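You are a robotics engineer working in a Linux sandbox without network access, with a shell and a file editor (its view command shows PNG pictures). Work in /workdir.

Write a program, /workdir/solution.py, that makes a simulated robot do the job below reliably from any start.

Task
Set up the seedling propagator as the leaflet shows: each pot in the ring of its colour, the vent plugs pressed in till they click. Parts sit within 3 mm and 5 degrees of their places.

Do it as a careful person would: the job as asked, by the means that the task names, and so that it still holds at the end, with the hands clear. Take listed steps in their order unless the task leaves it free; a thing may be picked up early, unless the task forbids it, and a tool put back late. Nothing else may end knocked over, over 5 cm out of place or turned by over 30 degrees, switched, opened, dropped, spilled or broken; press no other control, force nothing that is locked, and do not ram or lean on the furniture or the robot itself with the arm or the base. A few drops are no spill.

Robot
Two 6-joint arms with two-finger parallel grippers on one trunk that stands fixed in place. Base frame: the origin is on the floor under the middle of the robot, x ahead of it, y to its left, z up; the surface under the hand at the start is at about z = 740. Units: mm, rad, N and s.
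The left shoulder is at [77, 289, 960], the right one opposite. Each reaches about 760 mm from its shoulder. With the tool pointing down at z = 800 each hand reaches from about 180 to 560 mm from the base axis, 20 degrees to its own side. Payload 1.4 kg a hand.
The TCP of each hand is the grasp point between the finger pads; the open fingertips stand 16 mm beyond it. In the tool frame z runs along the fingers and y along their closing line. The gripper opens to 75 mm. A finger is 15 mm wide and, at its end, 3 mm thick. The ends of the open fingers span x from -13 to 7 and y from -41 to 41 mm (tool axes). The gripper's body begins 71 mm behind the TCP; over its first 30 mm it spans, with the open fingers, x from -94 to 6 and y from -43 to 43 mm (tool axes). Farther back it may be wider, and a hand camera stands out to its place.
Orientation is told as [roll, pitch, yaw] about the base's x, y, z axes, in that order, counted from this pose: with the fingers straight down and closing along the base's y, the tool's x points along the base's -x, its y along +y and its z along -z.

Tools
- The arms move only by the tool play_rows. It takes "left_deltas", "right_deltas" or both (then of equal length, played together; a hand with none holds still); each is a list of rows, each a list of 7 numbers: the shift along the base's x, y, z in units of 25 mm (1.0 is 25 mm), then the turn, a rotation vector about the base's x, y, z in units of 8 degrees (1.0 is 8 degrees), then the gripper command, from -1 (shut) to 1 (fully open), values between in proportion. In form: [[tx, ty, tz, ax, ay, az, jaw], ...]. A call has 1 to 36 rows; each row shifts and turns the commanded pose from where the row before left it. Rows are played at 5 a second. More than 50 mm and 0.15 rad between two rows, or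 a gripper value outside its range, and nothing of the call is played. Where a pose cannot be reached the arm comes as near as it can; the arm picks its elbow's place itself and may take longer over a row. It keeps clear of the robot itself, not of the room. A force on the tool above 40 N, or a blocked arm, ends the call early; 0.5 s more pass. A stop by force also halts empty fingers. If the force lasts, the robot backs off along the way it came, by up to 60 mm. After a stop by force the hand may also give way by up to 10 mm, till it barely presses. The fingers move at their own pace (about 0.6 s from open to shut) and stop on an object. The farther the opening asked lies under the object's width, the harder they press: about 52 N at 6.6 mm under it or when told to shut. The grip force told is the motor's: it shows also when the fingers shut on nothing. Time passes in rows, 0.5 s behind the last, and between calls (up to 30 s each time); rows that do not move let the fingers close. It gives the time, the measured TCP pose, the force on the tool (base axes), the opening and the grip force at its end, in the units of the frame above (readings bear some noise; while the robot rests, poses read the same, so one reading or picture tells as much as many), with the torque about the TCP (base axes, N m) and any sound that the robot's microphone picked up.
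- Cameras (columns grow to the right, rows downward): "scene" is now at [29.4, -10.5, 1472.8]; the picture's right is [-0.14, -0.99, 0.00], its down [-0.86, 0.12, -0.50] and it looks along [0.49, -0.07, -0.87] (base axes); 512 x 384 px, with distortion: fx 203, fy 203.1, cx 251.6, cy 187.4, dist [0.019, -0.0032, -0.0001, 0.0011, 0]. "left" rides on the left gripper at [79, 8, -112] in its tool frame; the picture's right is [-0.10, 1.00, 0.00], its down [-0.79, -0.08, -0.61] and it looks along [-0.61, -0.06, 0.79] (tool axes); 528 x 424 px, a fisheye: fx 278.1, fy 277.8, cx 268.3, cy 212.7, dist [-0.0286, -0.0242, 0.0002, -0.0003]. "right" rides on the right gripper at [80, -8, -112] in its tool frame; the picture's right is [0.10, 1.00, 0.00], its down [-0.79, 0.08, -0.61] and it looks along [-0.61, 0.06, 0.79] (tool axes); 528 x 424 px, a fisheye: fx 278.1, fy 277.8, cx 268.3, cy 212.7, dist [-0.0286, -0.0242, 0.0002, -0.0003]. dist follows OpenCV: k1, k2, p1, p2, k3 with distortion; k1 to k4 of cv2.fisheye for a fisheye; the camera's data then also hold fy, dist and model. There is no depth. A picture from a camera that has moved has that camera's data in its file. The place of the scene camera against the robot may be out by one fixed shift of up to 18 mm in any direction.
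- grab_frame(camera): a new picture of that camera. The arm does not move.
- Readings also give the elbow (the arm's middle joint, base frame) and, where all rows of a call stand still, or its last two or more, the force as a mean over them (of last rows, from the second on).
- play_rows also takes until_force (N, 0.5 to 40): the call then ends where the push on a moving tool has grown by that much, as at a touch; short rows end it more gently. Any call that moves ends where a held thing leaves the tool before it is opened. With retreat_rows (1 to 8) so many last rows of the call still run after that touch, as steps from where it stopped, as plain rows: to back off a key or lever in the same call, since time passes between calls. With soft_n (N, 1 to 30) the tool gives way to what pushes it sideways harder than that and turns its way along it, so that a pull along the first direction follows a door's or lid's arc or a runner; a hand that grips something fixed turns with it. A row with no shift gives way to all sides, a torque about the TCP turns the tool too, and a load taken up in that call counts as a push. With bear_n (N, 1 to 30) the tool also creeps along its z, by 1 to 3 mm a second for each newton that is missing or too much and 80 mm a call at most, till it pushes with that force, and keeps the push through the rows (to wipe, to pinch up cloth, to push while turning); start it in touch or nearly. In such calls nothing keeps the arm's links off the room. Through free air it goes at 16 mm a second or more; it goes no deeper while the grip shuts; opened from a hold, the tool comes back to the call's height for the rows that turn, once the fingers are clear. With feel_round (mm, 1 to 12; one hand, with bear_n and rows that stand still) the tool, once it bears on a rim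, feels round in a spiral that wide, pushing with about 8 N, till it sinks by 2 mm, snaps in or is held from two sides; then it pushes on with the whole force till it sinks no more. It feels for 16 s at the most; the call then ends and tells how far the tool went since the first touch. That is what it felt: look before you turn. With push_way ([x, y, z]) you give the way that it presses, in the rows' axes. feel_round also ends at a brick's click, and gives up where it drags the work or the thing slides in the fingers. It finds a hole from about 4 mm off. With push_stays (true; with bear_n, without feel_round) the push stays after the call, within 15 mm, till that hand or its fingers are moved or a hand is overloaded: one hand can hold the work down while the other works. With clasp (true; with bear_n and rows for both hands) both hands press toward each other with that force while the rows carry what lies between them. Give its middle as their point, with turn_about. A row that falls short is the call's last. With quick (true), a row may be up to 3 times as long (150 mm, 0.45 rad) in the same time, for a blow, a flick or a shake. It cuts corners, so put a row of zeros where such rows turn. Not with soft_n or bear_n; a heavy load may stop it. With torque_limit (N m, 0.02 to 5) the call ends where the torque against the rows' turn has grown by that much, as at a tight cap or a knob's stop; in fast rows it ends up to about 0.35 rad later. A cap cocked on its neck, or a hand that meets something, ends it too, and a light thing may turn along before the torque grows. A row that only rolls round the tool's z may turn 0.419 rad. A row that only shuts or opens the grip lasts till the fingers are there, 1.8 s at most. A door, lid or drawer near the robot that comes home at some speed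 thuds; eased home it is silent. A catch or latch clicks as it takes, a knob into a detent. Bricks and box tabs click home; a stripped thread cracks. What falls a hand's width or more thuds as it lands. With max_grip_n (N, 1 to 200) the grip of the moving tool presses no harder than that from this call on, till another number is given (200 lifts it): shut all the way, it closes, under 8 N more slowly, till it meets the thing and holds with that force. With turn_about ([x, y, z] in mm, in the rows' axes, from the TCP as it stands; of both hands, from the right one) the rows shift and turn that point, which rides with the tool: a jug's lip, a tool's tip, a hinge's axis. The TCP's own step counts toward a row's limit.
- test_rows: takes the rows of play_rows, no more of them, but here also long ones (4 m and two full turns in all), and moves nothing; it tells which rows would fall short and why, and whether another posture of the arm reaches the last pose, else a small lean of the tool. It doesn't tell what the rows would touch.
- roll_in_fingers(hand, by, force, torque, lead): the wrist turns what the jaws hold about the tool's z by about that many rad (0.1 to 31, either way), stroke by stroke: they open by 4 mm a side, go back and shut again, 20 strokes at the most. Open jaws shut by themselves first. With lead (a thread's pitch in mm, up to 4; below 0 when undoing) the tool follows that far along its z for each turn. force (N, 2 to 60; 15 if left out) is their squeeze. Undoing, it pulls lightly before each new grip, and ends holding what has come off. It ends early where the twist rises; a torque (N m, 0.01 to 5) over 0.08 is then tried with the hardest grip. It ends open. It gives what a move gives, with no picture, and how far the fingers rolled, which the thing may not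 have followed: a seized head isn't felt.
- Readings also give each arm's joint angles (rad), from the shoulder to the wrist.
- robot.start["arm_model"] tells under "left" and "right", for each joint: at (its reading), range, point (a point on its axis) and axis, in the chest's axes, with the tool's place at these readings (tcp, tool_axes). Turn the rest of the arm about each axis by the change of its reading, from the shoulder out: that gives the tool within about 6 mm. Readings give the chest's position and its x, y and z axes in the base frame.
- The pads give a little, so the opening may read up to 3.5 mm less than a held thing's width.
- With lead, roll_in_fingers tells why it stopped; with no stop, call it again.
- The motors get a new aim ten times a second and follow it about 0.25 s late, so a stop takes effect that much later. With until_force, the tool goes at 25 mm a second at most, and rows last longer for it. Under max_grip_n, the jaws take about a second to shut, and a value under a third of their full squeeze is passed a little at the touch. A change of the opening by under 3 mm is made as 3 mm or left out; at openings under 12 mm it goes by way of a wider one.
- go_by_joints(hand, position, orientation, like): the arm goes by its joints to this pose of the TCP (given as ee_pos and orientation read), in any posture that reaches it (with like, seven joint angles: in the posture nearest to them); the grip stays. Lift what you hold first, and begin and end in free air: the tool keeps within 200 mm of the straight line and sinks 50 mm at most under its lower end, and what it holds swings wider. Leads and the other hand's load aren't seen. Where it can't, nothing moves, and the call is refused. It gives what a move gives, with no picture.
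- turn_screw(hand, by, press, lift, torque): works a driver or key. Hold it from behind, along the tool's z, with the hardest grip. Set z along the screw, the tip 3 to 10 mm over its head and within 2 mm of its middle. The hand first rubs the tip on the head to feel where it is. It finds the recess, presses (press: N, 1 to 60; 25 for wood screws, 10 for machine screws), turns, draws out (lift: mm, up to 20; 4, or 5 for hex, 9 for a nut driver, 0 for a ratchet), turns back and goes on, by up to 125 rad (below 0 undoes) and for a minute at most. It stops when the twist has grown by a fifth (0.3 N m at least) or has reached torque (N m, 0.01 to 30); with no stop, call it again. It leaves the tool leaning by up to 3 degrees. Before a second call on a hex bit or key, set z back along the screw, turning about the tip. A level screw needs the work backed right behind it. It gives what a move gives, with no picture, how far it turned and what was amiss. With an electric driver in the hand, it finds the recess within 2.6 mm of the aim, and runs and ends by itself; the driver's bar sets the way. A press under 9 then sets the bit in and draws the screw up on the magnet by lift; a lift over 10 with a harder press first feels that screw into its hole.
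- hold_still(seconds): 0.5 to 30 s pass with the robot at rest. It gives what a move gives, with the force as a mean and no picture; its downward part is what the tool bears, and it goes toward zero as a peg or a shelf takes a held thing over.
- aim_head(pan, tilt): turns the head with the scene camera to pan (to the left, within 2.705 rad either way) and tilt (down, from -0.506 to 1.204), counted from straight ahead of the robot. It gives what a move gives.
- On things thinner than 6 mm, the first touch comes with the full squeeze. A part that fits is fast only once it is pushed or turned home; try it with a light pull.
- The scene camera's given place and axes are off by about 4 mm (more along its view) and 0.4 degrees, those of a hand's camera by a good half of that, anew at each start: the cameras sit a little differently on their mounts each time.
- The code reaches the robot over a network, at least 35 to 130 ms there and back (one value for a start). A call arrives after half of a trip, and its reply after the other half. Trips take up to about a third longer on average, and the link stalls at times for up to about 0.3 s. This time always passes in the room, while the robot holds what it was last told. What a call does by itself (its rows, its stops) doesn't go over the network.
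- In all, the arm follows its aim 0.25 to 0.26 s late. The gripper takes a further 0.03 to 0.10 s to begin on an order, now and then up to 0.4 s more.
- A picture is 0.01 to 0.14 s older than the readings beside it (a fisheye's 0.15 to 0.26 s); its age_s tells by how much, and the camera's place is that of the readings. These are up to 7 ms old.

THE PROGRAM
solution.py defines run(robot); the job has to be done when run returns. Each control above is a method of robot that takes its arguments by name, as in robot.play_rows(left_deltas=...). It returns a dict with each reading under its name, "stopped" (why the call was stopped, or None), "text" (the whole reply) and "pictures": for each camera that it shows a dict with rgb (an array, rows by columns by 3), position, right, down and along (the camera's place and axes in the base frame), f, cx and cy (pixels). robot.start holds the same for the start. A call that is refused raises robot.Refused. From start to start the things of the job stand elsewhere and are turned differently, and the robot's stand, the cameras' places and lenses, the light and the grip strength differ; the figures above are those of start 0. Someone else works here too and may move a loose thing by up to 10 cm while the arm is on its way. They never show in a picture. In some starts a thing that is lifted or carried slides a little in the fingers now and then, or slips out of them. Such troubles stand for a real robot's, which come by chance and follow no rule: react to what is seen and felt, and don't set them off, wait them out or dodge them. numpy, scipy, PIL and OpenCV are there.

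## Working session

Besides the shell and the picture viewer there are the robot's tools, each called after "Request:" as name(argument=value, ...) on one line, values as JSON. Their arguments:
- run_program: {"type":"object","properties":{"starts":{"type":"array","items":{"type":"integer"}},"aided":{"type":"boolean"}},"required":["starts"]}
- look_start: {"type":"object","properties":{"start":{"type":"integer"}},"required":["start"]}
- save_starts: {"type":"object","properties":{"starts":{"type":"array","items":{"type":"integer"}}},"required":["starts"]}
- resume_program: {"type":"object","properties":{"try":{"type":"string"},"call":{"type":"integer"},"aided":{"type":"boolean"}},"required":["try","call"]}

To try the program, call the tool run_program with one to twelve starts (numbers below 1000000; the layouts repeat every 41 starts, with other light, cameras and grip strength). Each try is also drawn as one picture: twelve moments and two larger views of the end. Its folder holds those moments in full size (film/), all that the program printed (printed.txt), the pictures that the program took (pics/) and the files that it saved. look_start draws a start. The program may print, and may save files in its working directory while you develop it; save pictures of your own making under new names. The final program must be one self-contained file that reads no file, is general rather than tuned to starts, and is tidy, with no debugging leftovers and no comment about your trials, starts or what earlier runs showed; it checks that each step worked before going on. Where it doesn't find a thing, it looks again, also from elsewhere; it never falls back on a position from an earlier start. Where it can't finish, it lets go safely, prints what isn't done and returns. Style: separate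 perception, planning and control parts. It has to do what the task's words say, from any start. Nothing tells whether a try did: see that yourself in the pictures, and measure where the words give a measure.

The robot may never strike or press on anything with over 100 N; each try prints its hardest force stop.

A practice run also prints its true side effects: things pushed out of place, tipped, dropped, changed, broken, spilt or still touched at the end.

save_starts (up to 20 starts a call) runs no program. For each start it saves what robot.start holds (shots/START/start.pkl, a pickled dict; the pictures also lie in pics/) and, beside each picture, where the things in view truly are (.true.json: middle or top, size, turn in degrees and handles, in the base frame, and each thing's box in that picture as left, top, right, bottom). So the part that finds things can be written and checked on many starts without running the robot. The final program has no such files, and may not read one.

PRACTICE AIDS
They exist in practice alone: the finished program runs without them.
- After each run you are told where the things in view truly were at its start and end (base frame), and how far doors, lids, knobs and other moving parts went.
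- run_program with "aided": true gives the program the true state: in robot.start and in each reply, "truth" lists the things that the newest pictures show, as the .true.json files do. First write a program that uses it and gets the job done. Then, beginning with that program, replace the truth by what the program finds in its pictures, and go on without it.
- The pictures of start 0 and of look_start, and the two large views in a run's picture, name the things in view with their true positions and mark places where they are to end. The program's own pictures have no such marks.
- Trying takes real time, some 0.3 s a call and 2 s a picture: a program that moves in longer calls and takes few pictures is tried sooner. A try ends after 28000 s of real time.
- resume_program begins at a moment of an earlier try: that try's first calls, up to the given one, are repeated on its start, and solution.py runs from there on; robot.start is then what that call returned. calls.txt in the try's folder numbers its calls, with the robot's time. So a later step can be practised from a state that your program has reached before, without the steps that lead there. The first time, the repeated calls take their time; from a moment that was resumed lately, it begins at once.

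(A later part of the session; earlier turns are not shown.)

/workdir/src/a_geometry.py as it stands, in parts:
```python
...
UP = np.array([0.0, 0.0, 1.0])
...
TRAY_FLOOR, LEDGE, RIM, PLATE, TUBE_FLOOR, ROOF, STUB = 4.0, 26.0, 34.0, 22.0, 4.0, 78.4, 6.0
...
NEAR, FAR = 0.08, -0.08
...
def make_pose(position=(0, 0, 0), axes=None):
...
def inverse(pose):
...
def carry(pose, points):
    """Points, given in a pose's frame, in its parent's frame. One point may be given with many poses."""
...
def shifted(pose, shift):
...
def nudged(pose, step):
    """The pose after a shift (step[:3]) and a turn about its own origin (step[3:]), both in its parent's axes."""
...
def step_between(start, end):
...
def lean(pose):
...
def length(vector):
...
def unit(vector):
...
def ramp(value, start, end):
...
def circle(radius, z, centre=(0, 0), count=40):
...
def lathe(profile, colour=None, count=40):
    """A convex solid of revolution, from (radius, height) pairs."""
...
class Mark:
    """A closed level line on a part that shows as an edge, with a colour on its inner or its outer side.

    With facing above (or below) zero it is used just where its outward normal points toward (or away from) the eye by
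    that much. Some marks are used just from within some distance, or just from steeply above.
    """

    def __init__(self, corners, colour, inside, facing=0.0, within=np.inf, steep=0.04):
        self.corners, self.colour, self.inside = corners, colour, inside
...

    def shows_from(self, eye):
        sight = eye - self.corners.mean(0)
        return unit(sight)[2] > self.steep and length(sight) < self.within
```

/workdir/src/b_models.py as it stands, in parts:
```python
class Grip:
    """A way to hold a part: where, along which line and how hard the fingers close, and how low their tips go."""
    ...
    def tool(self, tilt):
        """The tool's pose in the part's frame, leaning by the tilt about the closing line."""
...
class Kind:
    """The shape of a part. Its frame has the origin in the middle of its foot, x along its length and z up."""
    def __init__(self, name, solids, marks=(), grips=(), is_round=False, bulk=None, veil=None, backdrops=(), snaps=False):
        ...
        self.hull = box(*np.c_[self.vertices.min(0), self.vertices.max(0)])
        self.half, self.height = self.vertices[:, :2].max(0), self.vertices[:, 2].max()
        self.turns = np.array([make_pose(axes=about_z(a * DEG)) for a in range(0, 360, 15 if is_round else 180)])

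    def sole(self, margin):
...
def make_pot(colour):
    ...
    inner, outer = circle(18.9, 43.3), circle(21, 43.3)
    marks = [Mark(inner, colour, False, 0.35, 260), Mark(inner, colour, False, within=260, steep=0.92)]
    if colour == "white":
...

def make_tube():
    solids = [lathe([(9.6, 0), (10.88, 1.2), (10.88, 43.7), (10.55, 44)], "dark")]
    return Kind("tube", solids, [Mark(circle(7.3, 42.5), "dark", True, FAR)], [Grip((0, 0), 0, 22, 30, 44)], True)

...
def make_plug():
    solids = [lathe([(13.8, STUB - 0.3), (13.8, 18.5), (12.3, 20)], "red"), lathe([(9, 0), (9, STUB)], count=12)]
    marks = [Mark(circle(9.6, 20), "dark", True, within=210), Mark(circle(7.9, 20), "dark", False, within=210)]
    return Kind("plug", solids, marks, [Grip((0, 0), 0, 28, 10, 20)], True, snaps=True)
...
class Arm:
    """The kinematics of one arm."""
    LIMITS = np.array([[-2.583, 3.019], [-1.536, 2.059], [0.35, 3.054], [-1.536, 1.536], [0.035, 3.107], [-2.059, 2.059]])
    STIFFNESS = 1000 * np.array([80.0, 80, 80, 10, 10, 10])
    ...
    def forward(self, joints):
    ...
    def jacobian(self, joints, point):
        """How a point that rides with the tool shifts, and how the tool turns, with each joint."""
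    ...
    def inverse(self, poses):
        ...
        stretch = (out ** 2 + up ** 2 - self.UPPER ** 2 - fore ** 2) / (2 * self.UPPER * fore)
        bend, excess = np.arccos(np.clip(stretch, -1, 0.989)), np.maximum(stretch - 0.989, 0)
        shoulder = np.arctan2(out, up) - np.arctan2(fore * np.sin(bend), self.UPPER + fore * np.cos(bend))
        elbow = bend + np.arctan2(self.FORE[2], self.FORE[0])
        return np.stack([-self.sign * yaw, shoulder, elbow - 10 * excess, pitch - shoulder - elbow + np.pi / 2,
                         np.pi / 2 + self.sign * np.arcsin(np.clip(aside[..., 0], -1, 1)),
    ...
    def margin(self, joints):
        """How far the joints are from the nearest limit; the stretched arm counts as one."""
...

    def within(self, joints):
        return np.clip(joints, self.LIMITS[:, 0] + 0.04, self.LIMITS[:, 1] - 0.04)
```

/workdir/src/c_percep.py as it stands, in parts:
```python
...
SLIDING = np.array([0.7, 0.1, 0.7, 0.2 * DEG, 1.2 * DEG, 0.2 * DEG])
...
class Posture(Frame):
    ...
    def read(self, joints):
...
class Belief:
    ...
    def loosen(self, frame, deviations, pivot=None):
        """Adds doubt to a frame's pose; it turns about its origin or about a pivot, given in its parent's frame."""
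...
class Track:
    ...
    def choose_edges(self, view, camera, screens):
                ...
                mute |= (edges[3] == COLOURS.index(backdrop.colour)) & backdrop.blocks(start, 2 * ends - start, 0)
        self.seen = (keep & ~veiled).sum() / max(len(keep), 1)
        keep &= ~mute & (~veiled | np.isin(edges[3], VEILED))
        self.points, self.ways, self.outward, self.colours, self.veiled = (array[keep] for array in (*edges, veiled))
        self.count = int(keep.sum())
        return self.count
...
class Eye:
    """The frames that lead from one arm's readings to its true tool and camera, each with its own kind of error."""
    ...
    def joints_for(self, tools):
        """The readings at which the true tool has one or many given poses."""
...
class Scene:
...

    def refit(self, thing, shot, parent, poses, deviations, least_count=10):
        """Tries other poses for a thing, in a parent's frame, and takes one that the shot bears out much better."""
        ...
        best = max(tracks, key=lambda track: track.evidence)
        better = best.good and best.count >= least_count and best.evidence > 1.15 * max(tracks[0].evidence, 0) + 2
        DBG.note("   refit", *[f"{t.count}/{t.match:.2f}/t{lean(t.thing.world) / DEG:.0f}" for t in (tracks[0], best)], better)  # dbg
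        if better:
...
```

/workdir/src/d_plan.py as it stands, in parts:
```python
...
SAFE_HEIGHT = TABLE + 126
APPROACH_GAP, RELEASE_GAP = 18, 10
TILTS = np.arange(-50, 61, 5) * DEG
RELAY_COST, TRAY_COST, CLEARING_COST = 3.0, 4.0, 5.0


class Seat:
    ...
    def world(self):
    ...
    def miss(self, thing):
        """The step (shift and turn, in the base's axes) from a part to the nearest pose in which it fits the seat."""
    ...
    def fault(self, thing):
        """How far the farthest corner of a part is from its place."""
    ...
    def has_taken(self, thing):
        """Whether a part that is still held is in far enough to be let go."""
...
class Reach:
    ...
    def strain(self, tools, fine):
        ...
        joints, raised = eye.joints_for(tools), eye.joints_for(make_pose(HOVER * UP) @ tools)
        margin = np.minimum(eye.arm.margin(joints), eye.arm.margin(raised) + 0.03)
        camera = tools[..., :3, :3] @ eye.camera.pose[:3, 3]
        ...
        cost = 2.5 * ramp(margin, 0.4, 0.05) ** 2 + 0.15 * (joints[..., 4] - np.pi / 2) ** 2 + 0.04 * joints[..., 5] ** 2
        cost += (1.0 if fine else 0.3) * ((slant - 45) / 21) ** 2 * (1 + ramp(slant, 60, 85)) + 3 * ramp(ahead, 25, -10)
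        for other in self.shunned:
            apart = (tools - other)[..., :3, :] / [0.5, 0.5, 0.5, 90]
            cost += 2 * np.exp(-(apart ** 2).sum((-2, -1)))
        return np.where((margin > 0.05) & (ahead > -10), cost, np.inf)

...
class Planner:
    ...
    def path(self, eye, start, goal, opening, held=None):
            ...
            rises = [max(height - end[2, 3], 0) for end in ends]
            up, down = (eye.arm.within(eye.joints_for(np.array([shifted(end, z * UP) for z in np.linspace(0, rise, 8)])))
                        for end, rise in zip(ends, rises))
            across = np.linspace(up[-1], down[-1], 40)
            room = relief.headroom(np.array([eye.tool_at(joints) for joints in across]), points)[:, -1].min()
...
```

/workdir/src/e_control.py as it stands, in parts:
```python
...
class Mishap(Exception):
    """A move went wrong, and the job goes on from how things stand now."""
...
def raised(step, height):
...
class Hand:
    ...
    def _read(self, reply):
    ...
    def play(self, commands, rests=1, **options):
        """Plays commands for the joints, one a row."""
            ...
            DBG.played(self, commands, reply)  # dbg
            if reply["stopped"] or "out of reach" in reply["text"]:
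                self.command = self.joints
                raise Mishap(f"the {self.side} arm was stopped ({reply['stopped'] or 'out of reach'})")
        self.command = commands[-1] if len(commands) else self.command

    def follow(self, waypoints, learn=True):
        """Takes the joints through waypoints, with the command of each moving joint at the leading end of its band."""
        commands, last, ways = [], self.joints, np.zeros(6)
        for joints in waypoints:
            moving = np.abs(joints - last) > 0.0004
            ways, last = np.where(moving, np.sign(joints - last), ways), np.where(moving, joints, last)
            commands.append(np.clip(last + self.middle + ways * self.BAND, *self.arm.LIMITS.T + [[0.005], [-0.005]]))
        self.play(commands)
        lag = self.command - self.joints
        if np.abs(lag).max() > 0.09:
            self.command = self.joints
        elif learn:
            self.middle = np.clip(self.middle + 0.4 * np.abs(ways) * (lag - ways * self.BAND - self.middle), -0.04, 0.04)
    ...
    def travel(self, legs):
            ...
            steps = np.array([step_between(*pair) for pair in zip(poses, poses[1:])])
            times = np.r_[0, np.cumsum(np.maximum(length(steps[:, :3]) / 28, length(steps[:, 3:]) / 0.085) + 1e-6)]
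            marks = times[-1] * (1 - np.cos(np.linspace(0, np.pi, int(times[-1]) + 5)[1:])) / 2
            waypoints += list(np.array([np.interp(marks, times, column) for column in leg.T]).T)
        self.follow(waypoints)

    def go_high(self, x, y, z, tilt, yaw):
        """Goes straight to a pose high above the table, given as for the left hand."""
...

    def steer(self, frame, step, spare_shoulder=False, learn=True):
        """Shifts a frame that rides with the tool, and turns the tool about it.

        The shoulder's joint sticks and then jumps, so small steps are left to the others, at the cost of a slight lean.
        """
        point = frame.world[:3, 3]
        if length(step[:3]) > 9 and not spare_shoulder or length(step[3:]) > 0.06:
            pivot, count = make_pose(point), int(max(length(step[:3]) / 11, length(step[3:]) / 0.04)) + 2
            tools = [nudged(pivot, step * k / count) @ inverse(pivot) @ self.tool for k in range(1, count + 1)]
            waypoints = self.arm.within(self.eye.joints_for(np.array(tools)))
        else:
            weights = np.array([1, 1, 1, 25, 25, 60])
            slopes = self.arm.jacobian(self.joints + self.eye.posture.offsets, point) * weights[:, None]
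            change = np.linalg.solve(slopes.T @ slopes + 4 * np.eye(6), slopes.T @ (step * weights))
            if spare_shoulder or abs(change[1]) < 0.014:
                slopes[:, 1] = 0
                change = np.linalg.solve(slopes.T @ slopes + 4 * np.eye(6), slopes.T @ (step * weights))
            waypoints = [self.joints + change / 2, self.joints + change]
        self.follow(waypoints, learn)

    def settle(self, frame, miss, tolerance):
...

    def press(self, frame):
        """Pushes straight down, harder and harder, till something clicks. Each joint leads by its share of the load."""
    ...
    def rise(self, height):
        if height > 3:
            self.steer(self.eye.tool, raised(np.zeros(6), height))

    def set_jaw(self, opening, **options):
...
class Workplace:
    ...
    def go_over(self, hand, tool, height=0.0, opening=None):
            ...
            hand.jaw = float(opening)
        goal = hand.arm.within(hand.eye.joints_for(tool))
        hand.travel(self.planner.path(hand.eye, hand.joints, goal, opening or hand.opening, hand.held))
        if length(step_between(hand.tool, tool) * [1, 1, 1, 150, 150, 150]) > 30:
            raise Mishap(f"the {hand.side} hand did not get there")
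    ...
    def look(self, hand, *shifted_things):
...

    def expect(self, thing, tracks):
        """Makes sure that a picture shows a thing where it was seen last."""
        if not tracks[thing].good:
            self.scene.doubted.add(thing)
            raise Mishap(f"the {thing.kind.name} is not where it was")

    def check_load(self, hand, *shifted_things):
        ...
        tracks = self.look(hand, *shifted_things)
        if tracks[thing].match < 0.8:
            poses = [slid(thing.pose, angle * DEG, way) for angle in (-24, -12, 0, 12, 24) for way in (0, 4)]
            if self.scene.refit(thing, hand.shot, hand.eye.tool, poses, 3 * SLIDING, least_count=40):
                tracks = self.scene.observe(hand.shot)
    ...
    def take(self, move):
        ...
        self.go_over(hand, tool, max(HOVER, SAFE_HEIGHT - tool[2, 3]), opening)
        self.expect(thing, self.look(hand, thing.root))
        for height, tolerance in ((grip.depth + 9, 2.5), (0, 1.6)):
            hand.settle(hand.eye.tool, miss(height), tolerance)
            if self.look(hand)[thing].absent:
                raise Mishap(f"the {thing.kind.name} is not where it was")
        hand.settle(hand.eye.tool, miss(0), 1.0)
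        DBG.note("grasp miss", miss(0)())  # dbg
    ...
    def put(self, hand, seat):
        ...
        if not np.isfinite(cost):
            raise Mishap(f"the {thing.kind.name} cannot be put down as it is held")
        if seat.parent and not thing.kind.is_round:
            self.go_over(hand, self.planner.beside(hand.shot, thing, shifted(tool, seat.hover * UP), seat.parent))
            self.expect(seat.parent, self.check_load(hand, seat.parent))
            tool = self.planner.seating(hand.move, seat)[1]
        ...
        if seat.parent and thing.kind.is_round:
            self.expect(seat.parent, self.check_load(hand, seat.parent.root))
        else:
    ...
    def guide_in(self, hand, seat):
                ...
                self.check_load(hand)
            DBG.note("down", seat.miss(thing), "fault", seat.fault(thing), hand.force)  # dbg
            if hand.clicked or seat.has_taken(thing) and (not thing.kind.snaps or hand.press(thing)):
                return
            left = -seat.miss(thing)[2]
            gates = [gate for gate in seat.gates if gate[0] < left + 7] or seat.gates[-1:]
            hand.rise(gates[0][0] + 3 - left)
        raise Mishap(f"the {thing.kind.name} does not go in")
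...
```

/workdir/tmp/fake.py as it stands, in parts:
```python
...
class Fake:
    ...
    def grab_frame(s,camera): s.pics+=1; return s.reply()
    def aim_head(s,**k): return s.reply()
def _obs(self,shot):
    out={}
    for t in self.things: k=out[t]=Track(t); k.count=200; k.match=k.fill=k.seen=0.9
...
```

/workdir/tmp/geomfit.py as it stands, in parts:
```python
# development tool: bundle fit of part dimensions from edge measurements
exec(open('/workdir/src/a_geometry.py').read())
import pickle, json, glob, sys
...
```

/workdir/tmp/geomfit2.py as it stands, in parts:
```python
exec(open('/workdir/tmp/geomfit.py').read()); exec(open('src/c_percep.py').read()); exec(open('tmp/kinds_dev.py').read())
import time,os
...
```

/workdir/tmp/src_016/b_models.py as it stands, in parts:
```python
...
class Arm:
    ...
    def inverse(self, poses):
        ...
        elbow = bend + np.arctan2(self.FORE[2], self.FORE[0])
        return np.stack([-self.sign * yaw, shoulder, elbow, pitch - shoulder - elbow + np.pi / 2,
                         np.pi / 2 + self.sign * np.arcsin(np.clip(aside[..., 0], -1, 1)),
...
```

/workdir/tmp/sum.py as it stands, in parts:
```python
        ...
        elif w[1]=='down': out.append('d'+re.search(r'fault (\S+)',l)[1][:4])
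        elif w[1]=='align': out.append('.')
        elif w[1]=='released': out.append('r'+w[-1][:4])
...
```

```bash
cd /workdir && cp -r src tmp/src_018 && python - <<'E'
exec(open('tmp/ed.py').read())
edit('a_geometry.py',
('''    that much. Some marks are used just from within some distance, or just from steeply above.
    """

    def __init__(self, corners, colour, inside, facing=0.0, within=np.inf, steep=0.04):''',
'''    that much. Some marks are used just from within some distance, or within some range of the sight line's steepness.
    """

    def __init__(self, corners, colour, inside, facing=0.0, within=np.inf, steep=(0.04, 1)):'''),
('''        return unit(sight)[2] > self.steep and length(sight) < self.within''',
 '''        return self.steep[0] < unit(sight)[2] <= self.steep[1] and length(sight) < self.within'''),
('''        self.half, self.height = self.vertices[:, :2].max(0), self.vertices[:, 2].max()
''','''        self.half, self.height = self.vertices[:, :2].max(0), self.vertices[:, 2].max()
        self.is_flat = bool(backdrops)
'''))
edit('b_models.py',
('within=260, steep=0.92)','within=260, steep=(0.92, 1))'),
('''    return Kind("tube", solids, [Mark(circle(7.3, 42.5), "dark", True, FAR)], [Grip((0, 0), 0, 22, 30, 44)], True)''',
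'''    marks = [Mark(circle(7.3, 42.5), "dark", True, FAR, steep=(0.04, 0.9)),
             Mark(circle(8.1, 43.8), "dark", True, steep=(0.9, 1))]
    return Kind("tube", solids, marks, [Grip((0, 0), 0, 22, 30, 44)], True)'''),
('''lathe([(9, 0), (9, STUB)], count=12)]
    marks = [Mark(circle(9.6, 20), "dark", True, within=210), Mark(circle(7.9, 20), "dark", False, within=210)]''',
'''lathe([(9, 0), (9, STUB)], "red")]
    marks = [Mark(circle(radius, 20), "dark", inside, 0, 210, (0.3, 1)) for radius, inside in ((9.6, True), (7.9, False))]'''),
('[0.35, 3.054]','[0.42, 3.054]'),
('''        bend, excess = np.arccos(np.clip(stretch, -1, 0.989)), np.maximum(stretch - 0.989, 0)
''','''        bend = np.arccos(np.clip(stretch, -1, 0.989)) - np.clip(7 * (stretch - 0.989), 0, 2)
'''),
('shoulder, elbow - 10 * excess, pitch','shoulder, elbow, pitch'),
('''    def within(self, joints):
        return np.clip(joints,''','''    def within(self, joints, elbow=0.46):
        """The joints with the hand drawn in till the elbow is bent this much, and kept off their limits."""
        joints = joints + np.maximum(elbow - joints[..., 2:3], 0) * np.array([0, -0.49, 1, -0.51, 0, 0])
        return np.clip(joints,'''))
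edit('c_percep.py',
('''        self.seen = (keep & ~veiled).sum() / max(len(keep), 1)
''','''        self.seen = (keep & ~veiled).sum() / max(len(keep), 1)
        if self.thing.kind.is_flat:
            self.seen *= ramp(unit(eye - carry(own, PLATE * UP)) @ own[:3, 2], 0.15, 0.4)
'''),
('''        better = best.good and best.count >= least_count and best.evidence > 1.15 * max(tracks[0].evidence, 0) + 2
''','''        better = best.match > least_match and best.count >= least_count
        better &= best.evidence > 1.15 * max(tracks[0].evidence, 0) + 2
'''),
('deviations, least_count=10):','deviations, least_count=10, least_match=0.42):'))
edit('d_plan.py',
('''        cost += (1.0 if fine else 0.3) * ((slant - 45) / 21) ** 2 * (1 + ramp(slant, 60, 85)) + 3 * ramp(ahead, 25, -10)
''','''        cost += (1.0 if fine else 0.3) * ((slant - 45) / 21) ** 2 * (1 + ramp(slant, 60, 85))
        cost += 8 * ramp(margin, 0.14, 0.02) + 3 * ramp(ahead, 25, -10) + 6 * fine * ramp(slant, 22, 12)
'''),
('np.where((margin > 0.05) & (ahead > -10), cost, np.inf)','np.where((margin > 0.02) & (ahead > -10), cost, np.inf)'),
('eye.arm.margin(raised) + 0.03)','eye.arm.margin(raised) + 0.08)'),
('''            up, down = (eye.arm.within(eye.joints_for(np.array([shifted(end, z * UP) for z in np.linspace(0, rise, 8)])))
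                        for end, rise in zip(ends, rises))
''','''            up, down = (eye.arm.within(eye.joints_for(np.array([shifted(end, z * UP) for z in np.linspace(0, rise, 8)])),
                                       min(EASY_ELBOW, joints[2])) for end, rise, joints in zip(ends, rises, (start, goal)))
'''),
('''APPROACH_GAP, RELEASE_GAP = 18, 10
''','''APPROACH_GAP, RELEASE_GAP = 18, 10
# The arm is unsteady when its elbow is bent by less than this.
EASY_ELBOW = 0.62
'''))
edit('e_control.py',
('''            if reply["stopped"] or "out of reach" in reply["text"]:
                self.command = self.joints
                raise Mishap(f"the {self.side} arm was stopped ({reply['stopped'] or 'out of reach'})")
        self.command = commands[-1] if len(commands) else self.command

    def follow(self, waypoints, learn=True):''','''            if reply["stopped"] or "out of reach" in reply["text"]:
                self.restart()
                raise Mishap(f"the {self.side} arm was stopped ({reply['stopped'] or 'out of reach'})")
        self.command = commands[-1] if len(commands) else self.command

    def restart(self):
        """Makes the pose in which the arm stands its commanded one."""
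        reply = self.robot.hold_still(seconds=1.0)
        self._read(reply)
        self.command, self.middle = self.joints, np.zeros(6)
        with contextlib.suppress(self.robot.Refused):
            self._read(self.robot.go_by_joints(hand=self.side, position=reply[self.side + "_ee_pos"],
                                               orientation=reply[self.side + "_orientation"],
                                               like=reply[self.side + "_joint angles"]))

    def follow(self, waypoints, learn=True, rests=1):'''),
('''        self.play(commands)
        lag = self.command - self.joints
        if np.abs(lag).max() > 0.09:
            self.command = self.joints
''','''        self.play(commands, rests + 3 * (min(self.joints[2], last[2]) < EASY_ELBOW + 0.15))
        lag = self.command - self.joints
        if np.abs(lag).max() > 0.12:
            DBG.note("RESTART", lag.round(3).tolist())  # dbg
            self.restart()
'''),
('''            times = np.r_[0, np.cumsum(np.maximum(length(steps[:, :3]) / 28, length(steps[:, 3:]) / 0.085) + 1e-6)]
''','''            needs = [length(steps[:, :3]) / 28, length(steps[:, 3:]) / 0.085, np.abs(np.diff(leg, axis=0)).max(1) / 0.05]
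            times = np.r_[0, np.cumsum(np.max(needs, 0) + 1e-6)]
'''),
('''        self.follow(waypoints)

    def go_high''','''        self.follow(waypoints, rests=2)

    def go_high'''),
('''    def steer(self, frame, step, spare_shoulder=False, learn=True):
        """Shifts a frame that rides with the tool, and turns the tool about it.

        The shoulder's joint sticks and then jumps, so small steps are left to the others, at the cost of a slight lean.
        """
        point = frame.world[:3, 3]
        if length(step[:3]) > 9 and not spare_shoulder or length(step[3:]) > 0.06:
            pivot, count = make_pose(point), int(max(length(step[:3]) / 11, length(step[3:]) / 0.04)) + 2
            tools = [nudged(pivot, step * k / count) @ inverse(pivot) @ self.tool for k in range(1, count + 1)]
            waypoints = self.arm.within(self.eye.joints_for(np.array(tools)))
        else:
            weights = np.array([1, 1, 1, 25, 25, 60])
            slopes = self.arm.jacobian(self.joints + self.eye.posture.offsets, point) * weights[:, None]
            change = np.linalg.solve(slopes.T @ slopes + 4 * np.eye(6), slopes.T @ (step * weights))
            if spare_shoulder or abs(change[1]) < 0.014:
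                slopes[:, 1] = 0
                change = np.linalg.solve(slopes.T @ slopes + 4 * np.eye(6), slopes.T @ (step * weights))
            waypoints = [self.joints + change / 2, self.joints + change]
        self.follow(waypoints, learn)
''','''    def _change(self, frame, step, spare_shoulder):
        """The change of the joints for a small step of a frame that rides with the tool."""
        weights = np.array([1, 1, 1, 25, 25, 60])
        slopes = self.arm.jacobian(self.joints + self.eye.posture.offsets, frame.world[:3, 3]) * weights[:, None]
        slopes[:, 1] *= not spare_shoulder
        return np.linalg.solve(slopes.T @ slopes + 4 * np.eye(6), slopes.T @ (step * weights))

    def steer(self, frame, step, spare_shoulder=False, learn=True, elbow=0.46):
        """Shifts a frame that rides with the tool, and turns the tool about it.

        The shoulder's joint sticks and then jumps, so small steps are left to the others, at the cost of a slight lean.
        """
        pivot = make_pose(frame.world[:3, 3])

        def way(count):
            tools = [nudged(pivot, step * k / count) @ inverse(pivot) @ self.tool for k in range(1, count + 1)]
            return self.arm.within(self.eye.joints_for(np.array(tools)), elbow)

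        if length(step[:3]) > 9 and not spare_shoulder or length(step[3:]) > 0.06:
            rows = max(length(step[:3]) / 11, length(step[3:]) / 0.04, np.abs(way(1) - self.joints).max() / 0.035)
            waypoints = way(int(rows) + 2)
        else:
            change = self._change(frame, step, spare_shoulder or abs(self._change(frame, step, False)[1]) < 0.014)
            waypoints = self.arm.within(np.linspace(self.joints, self.joints + change, int(np.abs(change).max() / 0.035) + 3)[1:])
        self.follow(waypoints, learn)
'''),
('''    def press(self, frame):''','''    def wiggle(self, frame, miss):
        """Bears lightly on what a held part has caught on and rubs the part round in a widening circle."""
        step = raised(miss(), -4)
        circles = np.vstack([circle(radius, 0, count=8) for radius in (2.5, 4, 2)] + [np.zeros(3)])
        self.follow([self.joints + self._change(frame, step + np.r_[way, 0, 0, 0], True) for way in circles], learn=False)

    def press(self, frame):'''),
('''            self.steer(self.eye.tool, raised(np.zeros(6), height))
''','''            self.steer(self.eye.tool, raised(np.zeros(6), height), elbow=min(EASY_ELBOW, self.joints[2]))
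'''),
('''        goal = hand.arm.within(hand.eye.joints_for(tool))
''','''        goal = hand.arm.within(hand.eye.joints_for(tool), EASY_ELBOW)
'''),
('''        if length(step_between(hand.tool, tool) * [1, 1, 1, 150, 150, 150]) > 30:''',
'''        if length(step_between(hand.tool, tool) * [1, 1, 1, 150, 150, 150]) > 40:'''),
('''    def expect(self, thing, tracks):
        """Makes sure that a picture shows a thing where it was seen last."""
        if not tracks[thing].good:
            self.scene.doubted.add(thing)
            raise Mishap(f"the {thing.kind.name} is not where it was")
''','''    def look_again(self, hand, *shifted_things):
        """Lets the arm come to rest and takes another picture, allowing for more play in the arm than is usual."""
        hand.play([], rests=4)
        self.scene.belief.loosen(hand.eye.tool, 3 * Eye.PLAY)
        return self.look(hand, *shifted_things)

    def expect(self, hand, thing, tracks):
        """Makes sure that the picture shows a thing where it was seen last or, if it is hidden, what it is joined to."""
        def shows():
            joined = [track for other, track in tracks.items() if other.root is thing.root and track.good]
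            return tracks[thing].good or tracks[thing].in_view < 0.5 and sum(track.count for track in joined) > 40

        if not shows():
            tracks = self.look_again(hand, thing.root)
        if not shows():
            self.scene.doubted.add(thing)
            raise Mishap(f"the {thing.kind.name} is not where it was")
'''),
('''        if tracks[thing].match < 0.8:
''','''        if tracks[thing].match < 0.75 and tracks[thing].in_view > 0.5:
'''),
('3 * SLIDING, least_count=40):','3 * SLIDING, max(40, 0.7 * tracks[thing].count), 0.7):'),
('''        self.expect(thing, self.look(hand, thing.root))
''','''        self.expect(hand, thing, self.look(hand, thing.root))
'''),
('''            if self.look(hand)[thing].absent:
                raise Mishap(f"the {thing.kind.name} is not where it was")
''','''            if not self.look(hand)[thing].good and self.look_again(hand)[thing].absent:
                raise Mishap(f"the {thing.kind.name} is not where it was")
'''),
('self.expect(seat.parent, self.check_load(hand, seat.parent))','self.expect(hand, seat.parent, self.check_load(hand, seat.parent))'),
('self.expect(seat.parent, self.check_load(hand, seat.parent.root))','self.expect(hand, seat.parent, self.check_load(hand, seat.parent.root))'),
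('''            DBG.note("down", seat.miss(thing), "fault", seat.fault(thing), hand.force)  # dbg
''','''            DBG.note("down", seat.miss(thing), "fault", seat.fault(thing), hand.force)  # dbg
            if not thing.kind.is_round and not seat.has_taken(thing) and -seat.miss(thing)[2] < gates[-1][0] + 3:
                hand.wiggle(thing, lambda: seat.miss(thing))
                self.check_load(hand, seat.parent)
                DBG.note("wiggled", seat.miss(thing), "fault", seat.fault(thing), hand.force)  # dbg
'''),
('''            raise Mishap(f"the {thing.kind.name} cannot be put down as it is held")
''','''            DBG.note("seating", hand.eye.joints_for(seat.world @ inverse(thing.world) @ hand.tool).round(2).tolist())  # dbg
            raise Mishap(f"the {thing.kind.name} cannot be put down as it is held")
'''))
edit('/workdir/tmp/sum.py',("        elif w[1]=='align'","        elif w[1]=='wiggled': out.append('w'+re.search(r'fault (\\S+)',l)[1][:4])\n        elif w[1]=='RESTART': out.append('RESTART')\n        elif w[1]=='align'"))
edit('/workdir/tmp/fake.py',("    def aim_head(s,**k): return s.reply()","    def aim_head(s,**k): return s.reply()\n    hold_still=aim_head\n    def go_by_joints(s,hand,**k): print('GOBY'); s.cmd[hand]=Arm(hand).forward(s.q[hand]); return s.reply()"))
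E
export OMP_NUM_THREADS=1 OPENBLAS_NUM_THREADS=1; (python tmp/fake.py $(seq 0 2 28) > tmp/f0.txt 2>&1 &) ; python tmp/fake.py $(seq 1 2 29) > tmp/f1.txt 2>&1; sleep 15; cat tmp/f0.txt tmp/f1.txt | sort -n | cut -c1-420
```

```text
0 sim 483 calls 239 pics 115 cpu 18 tr:r10/15(8.3)> ra:r7/15(0.2) tu:l22/10(0.2) fl:r12/10(0.0) ye:r42/15(0.1) bl:r42/15(0.2) or:r42/10(0.2) wh:r42/10(0.2) do:l47/35(2.8) pl:r28/15(0.3) pl:l28/10(0.0)
1 sim 419 calls 230 pics 115 cpu 11 ra:r7/20(0.3) tu:r22/10(0.2) fl:r12/10(0.0) or:r42/35(3.1) ye:r42/35(2.9) wh:r42/10(0.2) bl:r42/15(0.3) do:l47/40(9.0)> do:r47/35(3.1) pl:r28/15(0.1) pl:r28/15(0.1)
2 sim 403 calls 213 pics 107 cpu 14 ra:r7/20(0.5) tu:r22/10(0.3) fl:r12/10(0.0) ye:r42/15(0.1) or:r42/10(0.2) wh:r42/15(0.3) bl:r42/10(0.2) do:r13/35(2.7) pl:r28/10(0.0) pl:r28/20(0.3)
3 sim 456 calls 222 pics 107 cpu 14 ra:r7/15(0.2) tu:l22/10(0.2) fl:r12/20(1.1) bl:r42/15(0.1) ye:r42/15(0.1) wh:l42/15(0.3) or:r42/-15(2.3) do:l47/10(0.0) pl:l28/10(0.1) pl:l28/10(0.0)
4 sim 416 calls 215 pics 107 cpu 12 ra:r7/15(0.1) tu:r22/-15(4.3) fl:r12/10(0.2) or:r42/15(0.2) ye:r42/10(0.2) wh:r42/15(0.1) bl:r42/10(0.2) do:l47/20(0.3) pl:l28/10(0.0) pl:r28/10(0.0)
5 sim 596 calls 321 pics 163 cpu 18 tr:r10/20(28.5)> bl:r42/10(3.2)> ye:r42/10(3.5)> ra:r26/45(6.8)> ra:r7/15(0.4) tu:r22/25(0.7) fl:r12/25(0.7) bl:r42/15(0.3) ye:r42/20(0.5) wh:r42/30(1.8) or:r42/25(1.0) pl:l28/20(3.4)> do:l13/55(10.8)> do:r13/30(1.5) pl:r28/30(1.5) pl:l28/20(4.1)> pl:r28/25(0.7)
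6 sim 438 calls 229 pics 115 cpu 16 ra:r26/25(4.1) tu:r22/10(0.2) fl:r12/15(0.1) or:r42/25(0.7) wh:r42/15(0.1) ye:r42/10(0.2) bl:r42/15(0.3) do:l13/25(5.5)> do:r13/30(1.7) pl:r28/15(0.1) pl:r28/25(0.7)
7 sim 422 calls 219 pics 107 cpu 10 ra:r7/10(0.3) tu:r22/15(0.6) fl:r12/15(0.2) or:r42/25(1.2) ye:r42/10(0.2) wh:r42/10(0.2) bl:r42/25(0.9) do:l47/25(0.9) pl:r28/30(1.4) pl:r28/15(0.1)
8 sim 481 calls 260 pics 131 cpu 13 tr:r10/10(14.5)> ra:r7/25(0.7) tu:r22/15(0.3) fl:r12/15(0.1) ye:r42/15(0.2) bl:r42/20(0.3) or:r42/10(0.2) wh:r42/10(0.2) do:l13/45(16.5)> do:r13/50(9.0)> do:r13/15(0.2) pl:r28/25(1.0) pl:r28/35(2.7)
9 sim 403 calls 212 pics 107 cpu 15 ra:r7/25(0.7) tu:r22/10(0.2) fl:r12/15(0.1) wh:r42/20(0.3) or:r42/15(0.2) ye:r42/10(0.2) bl:r42/10(0.2) do:l47/25(0.9) pl:l28/30(2.0) pl:l28/15(0.2)
10 sim 453 calls 225 pics 107 cpu 13 ra:r7/15(0.1) tu:l22/20(0.3) fl:r12/15(0.1) bl:r42/-15(2.3) ye:l42/10(0.2) wh:l42/20(0.5) or:r42/10(0.4) do:l13/25(0.9) pl:r28/-20(4.1) pl:l28/20(1.3)
11 sim 428 calls 221 pics 107 cpu 10 ra:r7/15(0.1) tu:l22/0(1.7) fl:r12/10(0.0) wh:r42/15(0.1) or:r42/15(0.3) ye:r42/-10(1.4) bl:r42/-5(0.9) do:l13/15(0.1) pl:r28/-10(2.3) pl:l28/-10(1.4)
12 sim 398 calls 213 pics 107 cpu 13 ra:r7/15(0.1) tu:r22/20(0.3) fl:r12/10(0.0) bl:r42/15(0.2) wh:r42/10(0.4) ye:r42/40(4.6) or:r42/10(0.2) do:r13/25(1.3) pl:r28/15(0.3) pl:r28/10(0.0)
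13 sim 479 calls 252 pics 123 cpu 15 ra:r7/35(2.8) tu:r22/25(0.9) fl:r12/10(0.0) or:r42/15(0.1) ye:r42/10(0.2) bl:r42/10(0.2) wh:r42/50(8.0)> wh:r42/10(0.3) do:l47/35(11.5)> do:l13/45(7.2) pl:r28/30(1.4) pl:l28/40(4.4)
14 sim 477 calls 267 pics 126 cpu 11 tr:r10/15(16.2)> ra:r7/40(4.3) tu:r22/15(0.3) fl:r12/10(0.0) bl:r42/15(0.1) ye:r42/15(0.1) wh:r42/10(0.2) or:r42/10(0.2) do:l47/20(4.0)> do:r13/20(0.3) pl:r28/30(1.5) pl:r28/15(0.1)
15 sim 464 calls 233 pics 115 cpu 9 tr:l10/25(18.2)> ra:r26/40(7.6) tu:l22/20(0.4) fl:l12/20(0.3) bl:r42/20(0.7) wh:l42/25(0.7) ye:l42/10(0.2) or:r42/35(2.9) do:l13/25(1.1) pl:l28/20(0.6) pl:l28/35(3.7)
16 sim 411 calls 215 pics 107 cpu 12 ra:r7/15(0.9) tu:r22/10(0.2) fl:r12/10(0.0) or:r42/10(0.2) wh:r42/10(0.2) ye:r42/25(0.9) bl:r42/10(0.3) do:l13/40(5.0) pl:r28/15(0.1) pl:r28/15(0.1)
17 sim 477 calls 240 pics 115 cpu 14 ra:r7/35(2.7) tu:l22/35(3.1) fl:l12/35(2.7) wh:l42/45(7.5) ye:r42/10(4.1)> or:r42/35(2.9) ye:l42/25(0.9) bl:r42/25(0.9) do:l13/40(4.8) pl:l28/35(2.7) pl:r28/35(2.6)
18 sim 414 calls 218 pics 107 cpu 12 ra:r7/15(0.5) tu:r22/20(0.3) fl:r12/10(0.0) ye:r42/25(0.9) or:r42/15(0.1) wh:r42/10(0.2) bl:r42/10(0.2) do:l47/40(4.4) pl:r28/10(0.0) pl:r28/10(0.0)
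19 sim 432 calls 218 pics 107 cpu 14 ra:r7/15(0.2) tu:l22/25(0.9) fl:r12/10(0.0) ye:r42/15(0.1) or:r42/10(0.2) wh:r42/10(0.3) bl:r42/10(0.2) do:l13/20(0.5) pl:l28/15(0.1) pl:l28/30(1.5)
20 sim 418 calls 228 pics 115 cpu 12 ra:r7/10(0.2) tu:r22/10(0.2) fl:r12/10(0.0) bl:r42/15(0.1) ye:r42/15(0.1) wh:r42/10(0.2) or:r42/10(0.2) do:l13/10(3.8)> do:r13/20(0.6) pl:r28/15(0.1) pl:r28/15(0.1)
21 sim 427 calls 218 pics 107 cpu 12 ra:r7/15(0.1) tu:l22/10(0.2) fl:l12/10(0.0) bl:r42/-10(1.6) wh:r42/10(0.2) ye:r42/35(2.9) or:r42/10(0.2) do:l13/15(0.3) pl:r28/15(0.1) pl:l28/10(0.0) LIMIT [ 0.8  1.1  0.3  1.5  1.6 -0.1]
22 sim 466 calls 249 pics 123 cpu 14 ra:r7/35(3.7) tu:r22/15(0.3) fl:r12/10(0.0) ye:r42/35(2.9) bl:r42/15(0.2) wh:r42/10(0.2) or:r42/10(0.2) do:l47/25(4.0)> do:r47/20(0.4) pl:l28/25(1.0) pl:r28/50(8.2)> pl:r28/15(0.1)
23 sim 440 calls 221 pics 107 cpu 9 ra:r7/-10(2.7) tu:r22/20(0.3) fl:l12/10(0.0) ye:r42/40(5.2) or:r42/15(0.1) wh:r42/10(0.2) bl:r42/10(0.2) do:l47/20(0.6) pl:l28/10(0.0) pl:r28/15(0.1)
24 sim 428 calls 220 pics 107 cpu 14 ra:r7/10(0.2) tu:l22/10(0.2) fl:r12/10(0.0) bl:r42/15(0.1) wh:r42/10(0.2) ye:r42/25(0.9) or:r42/10(0.2) do:l47/10(0.1) pl:r28/10(0.0) pl:l28/10(0.0)
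25 sim 412 calls 217 pics 107 cpu 10 ra:r7/25(0.9) tu:r22/15(0.3) fl:r12/10(0.0) wh:r42/15(0.1) or:r42/15(0.1) ye:r42/10(0.2) bl:r42/10(0.2) do:l13/20(0.6) pl:l28/15(0.1) pl:l28/35(2.7)
26 sim 474 calls 263 pics 131 cpu 17 wh:r42/10(3.1)> ra:r16/45(19.7)> ra:r7/20(0.3) tu:r22/25(1.0) fl:r12/15(0.1) ye:r42/40(4.4) or:r42/20(0.5) wh:r42/20(0.3) bl:r42/10(0.2) do:l13/45(8.1)> do:r13/30(1.7) pl:r28/20(0.3) pl:r28/20(0.3) LIMIT [-0.3  1.3  0.3  0.8  2.   0.5] LIMIT [-0.3  1.3  0.3  0.8  2.   0.5]
27 sim 438 calls 233 pics 115 cpu 10 ra:r26/25(3.7)> ra:r7/10(0.2) tu:r22/15(0.3) fl:r12/10(0.0) or:r42/35(3.2) wh:r42/15(0.1) ye:r42/10(0.2) bl:r42/10(0.2) do:l47/30(1.8) pl:r28/5(0.1) pl:l28/15(0.1)
29 sim 404 calls 215 pics 107 cpu 12 ra:r7/10(0.0) tu:r22/10(0.0) fl:r12/10(0.0) or:r42/-25(4.0) ye:r42/15(0.1) wh:r42/10(0.2) bl:r42/10(0.2) do:r47/35(2.7) pl:r28/10(0.0) pl:r28/15(0.1)Traceback (most recent call last):
  File "<stdin>", line 2, in <module>
  File "<string>", line 5, in edit
AssertionError: ('/workdir/src/a_geometry.py', '        self.half, self.height = self.vertices[:, :2].max(0), self.vertices[:, 2].max()\n', 0)
```

```bash
cd /workdir && grep -n "^class" src/a_geometry.py src/b_models.py; ls -t /tmp/bash_jobs.*/ | head -3; ls /tmp/bash_jobs.*/$(ls -t /tmp/bash_jobs.*/ | sed -n 2p); diff -r src tmp/src_018 && echo same; cat tmp/f0.txt tmp/f1.txt | sort -n > tmp/f_old.txt
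```

```text
src/a_geometry.py:137:class Solid:
src/a_geometry.py:182:class Mark:
src/b_models.py:3:class Grip:
src/b_models.py:20:class Kind:
src/b_models.py:138:class OpenFingers:
src/b_models.py:186:class Arm:
ea48b5526462
ea48b5526462
same
```

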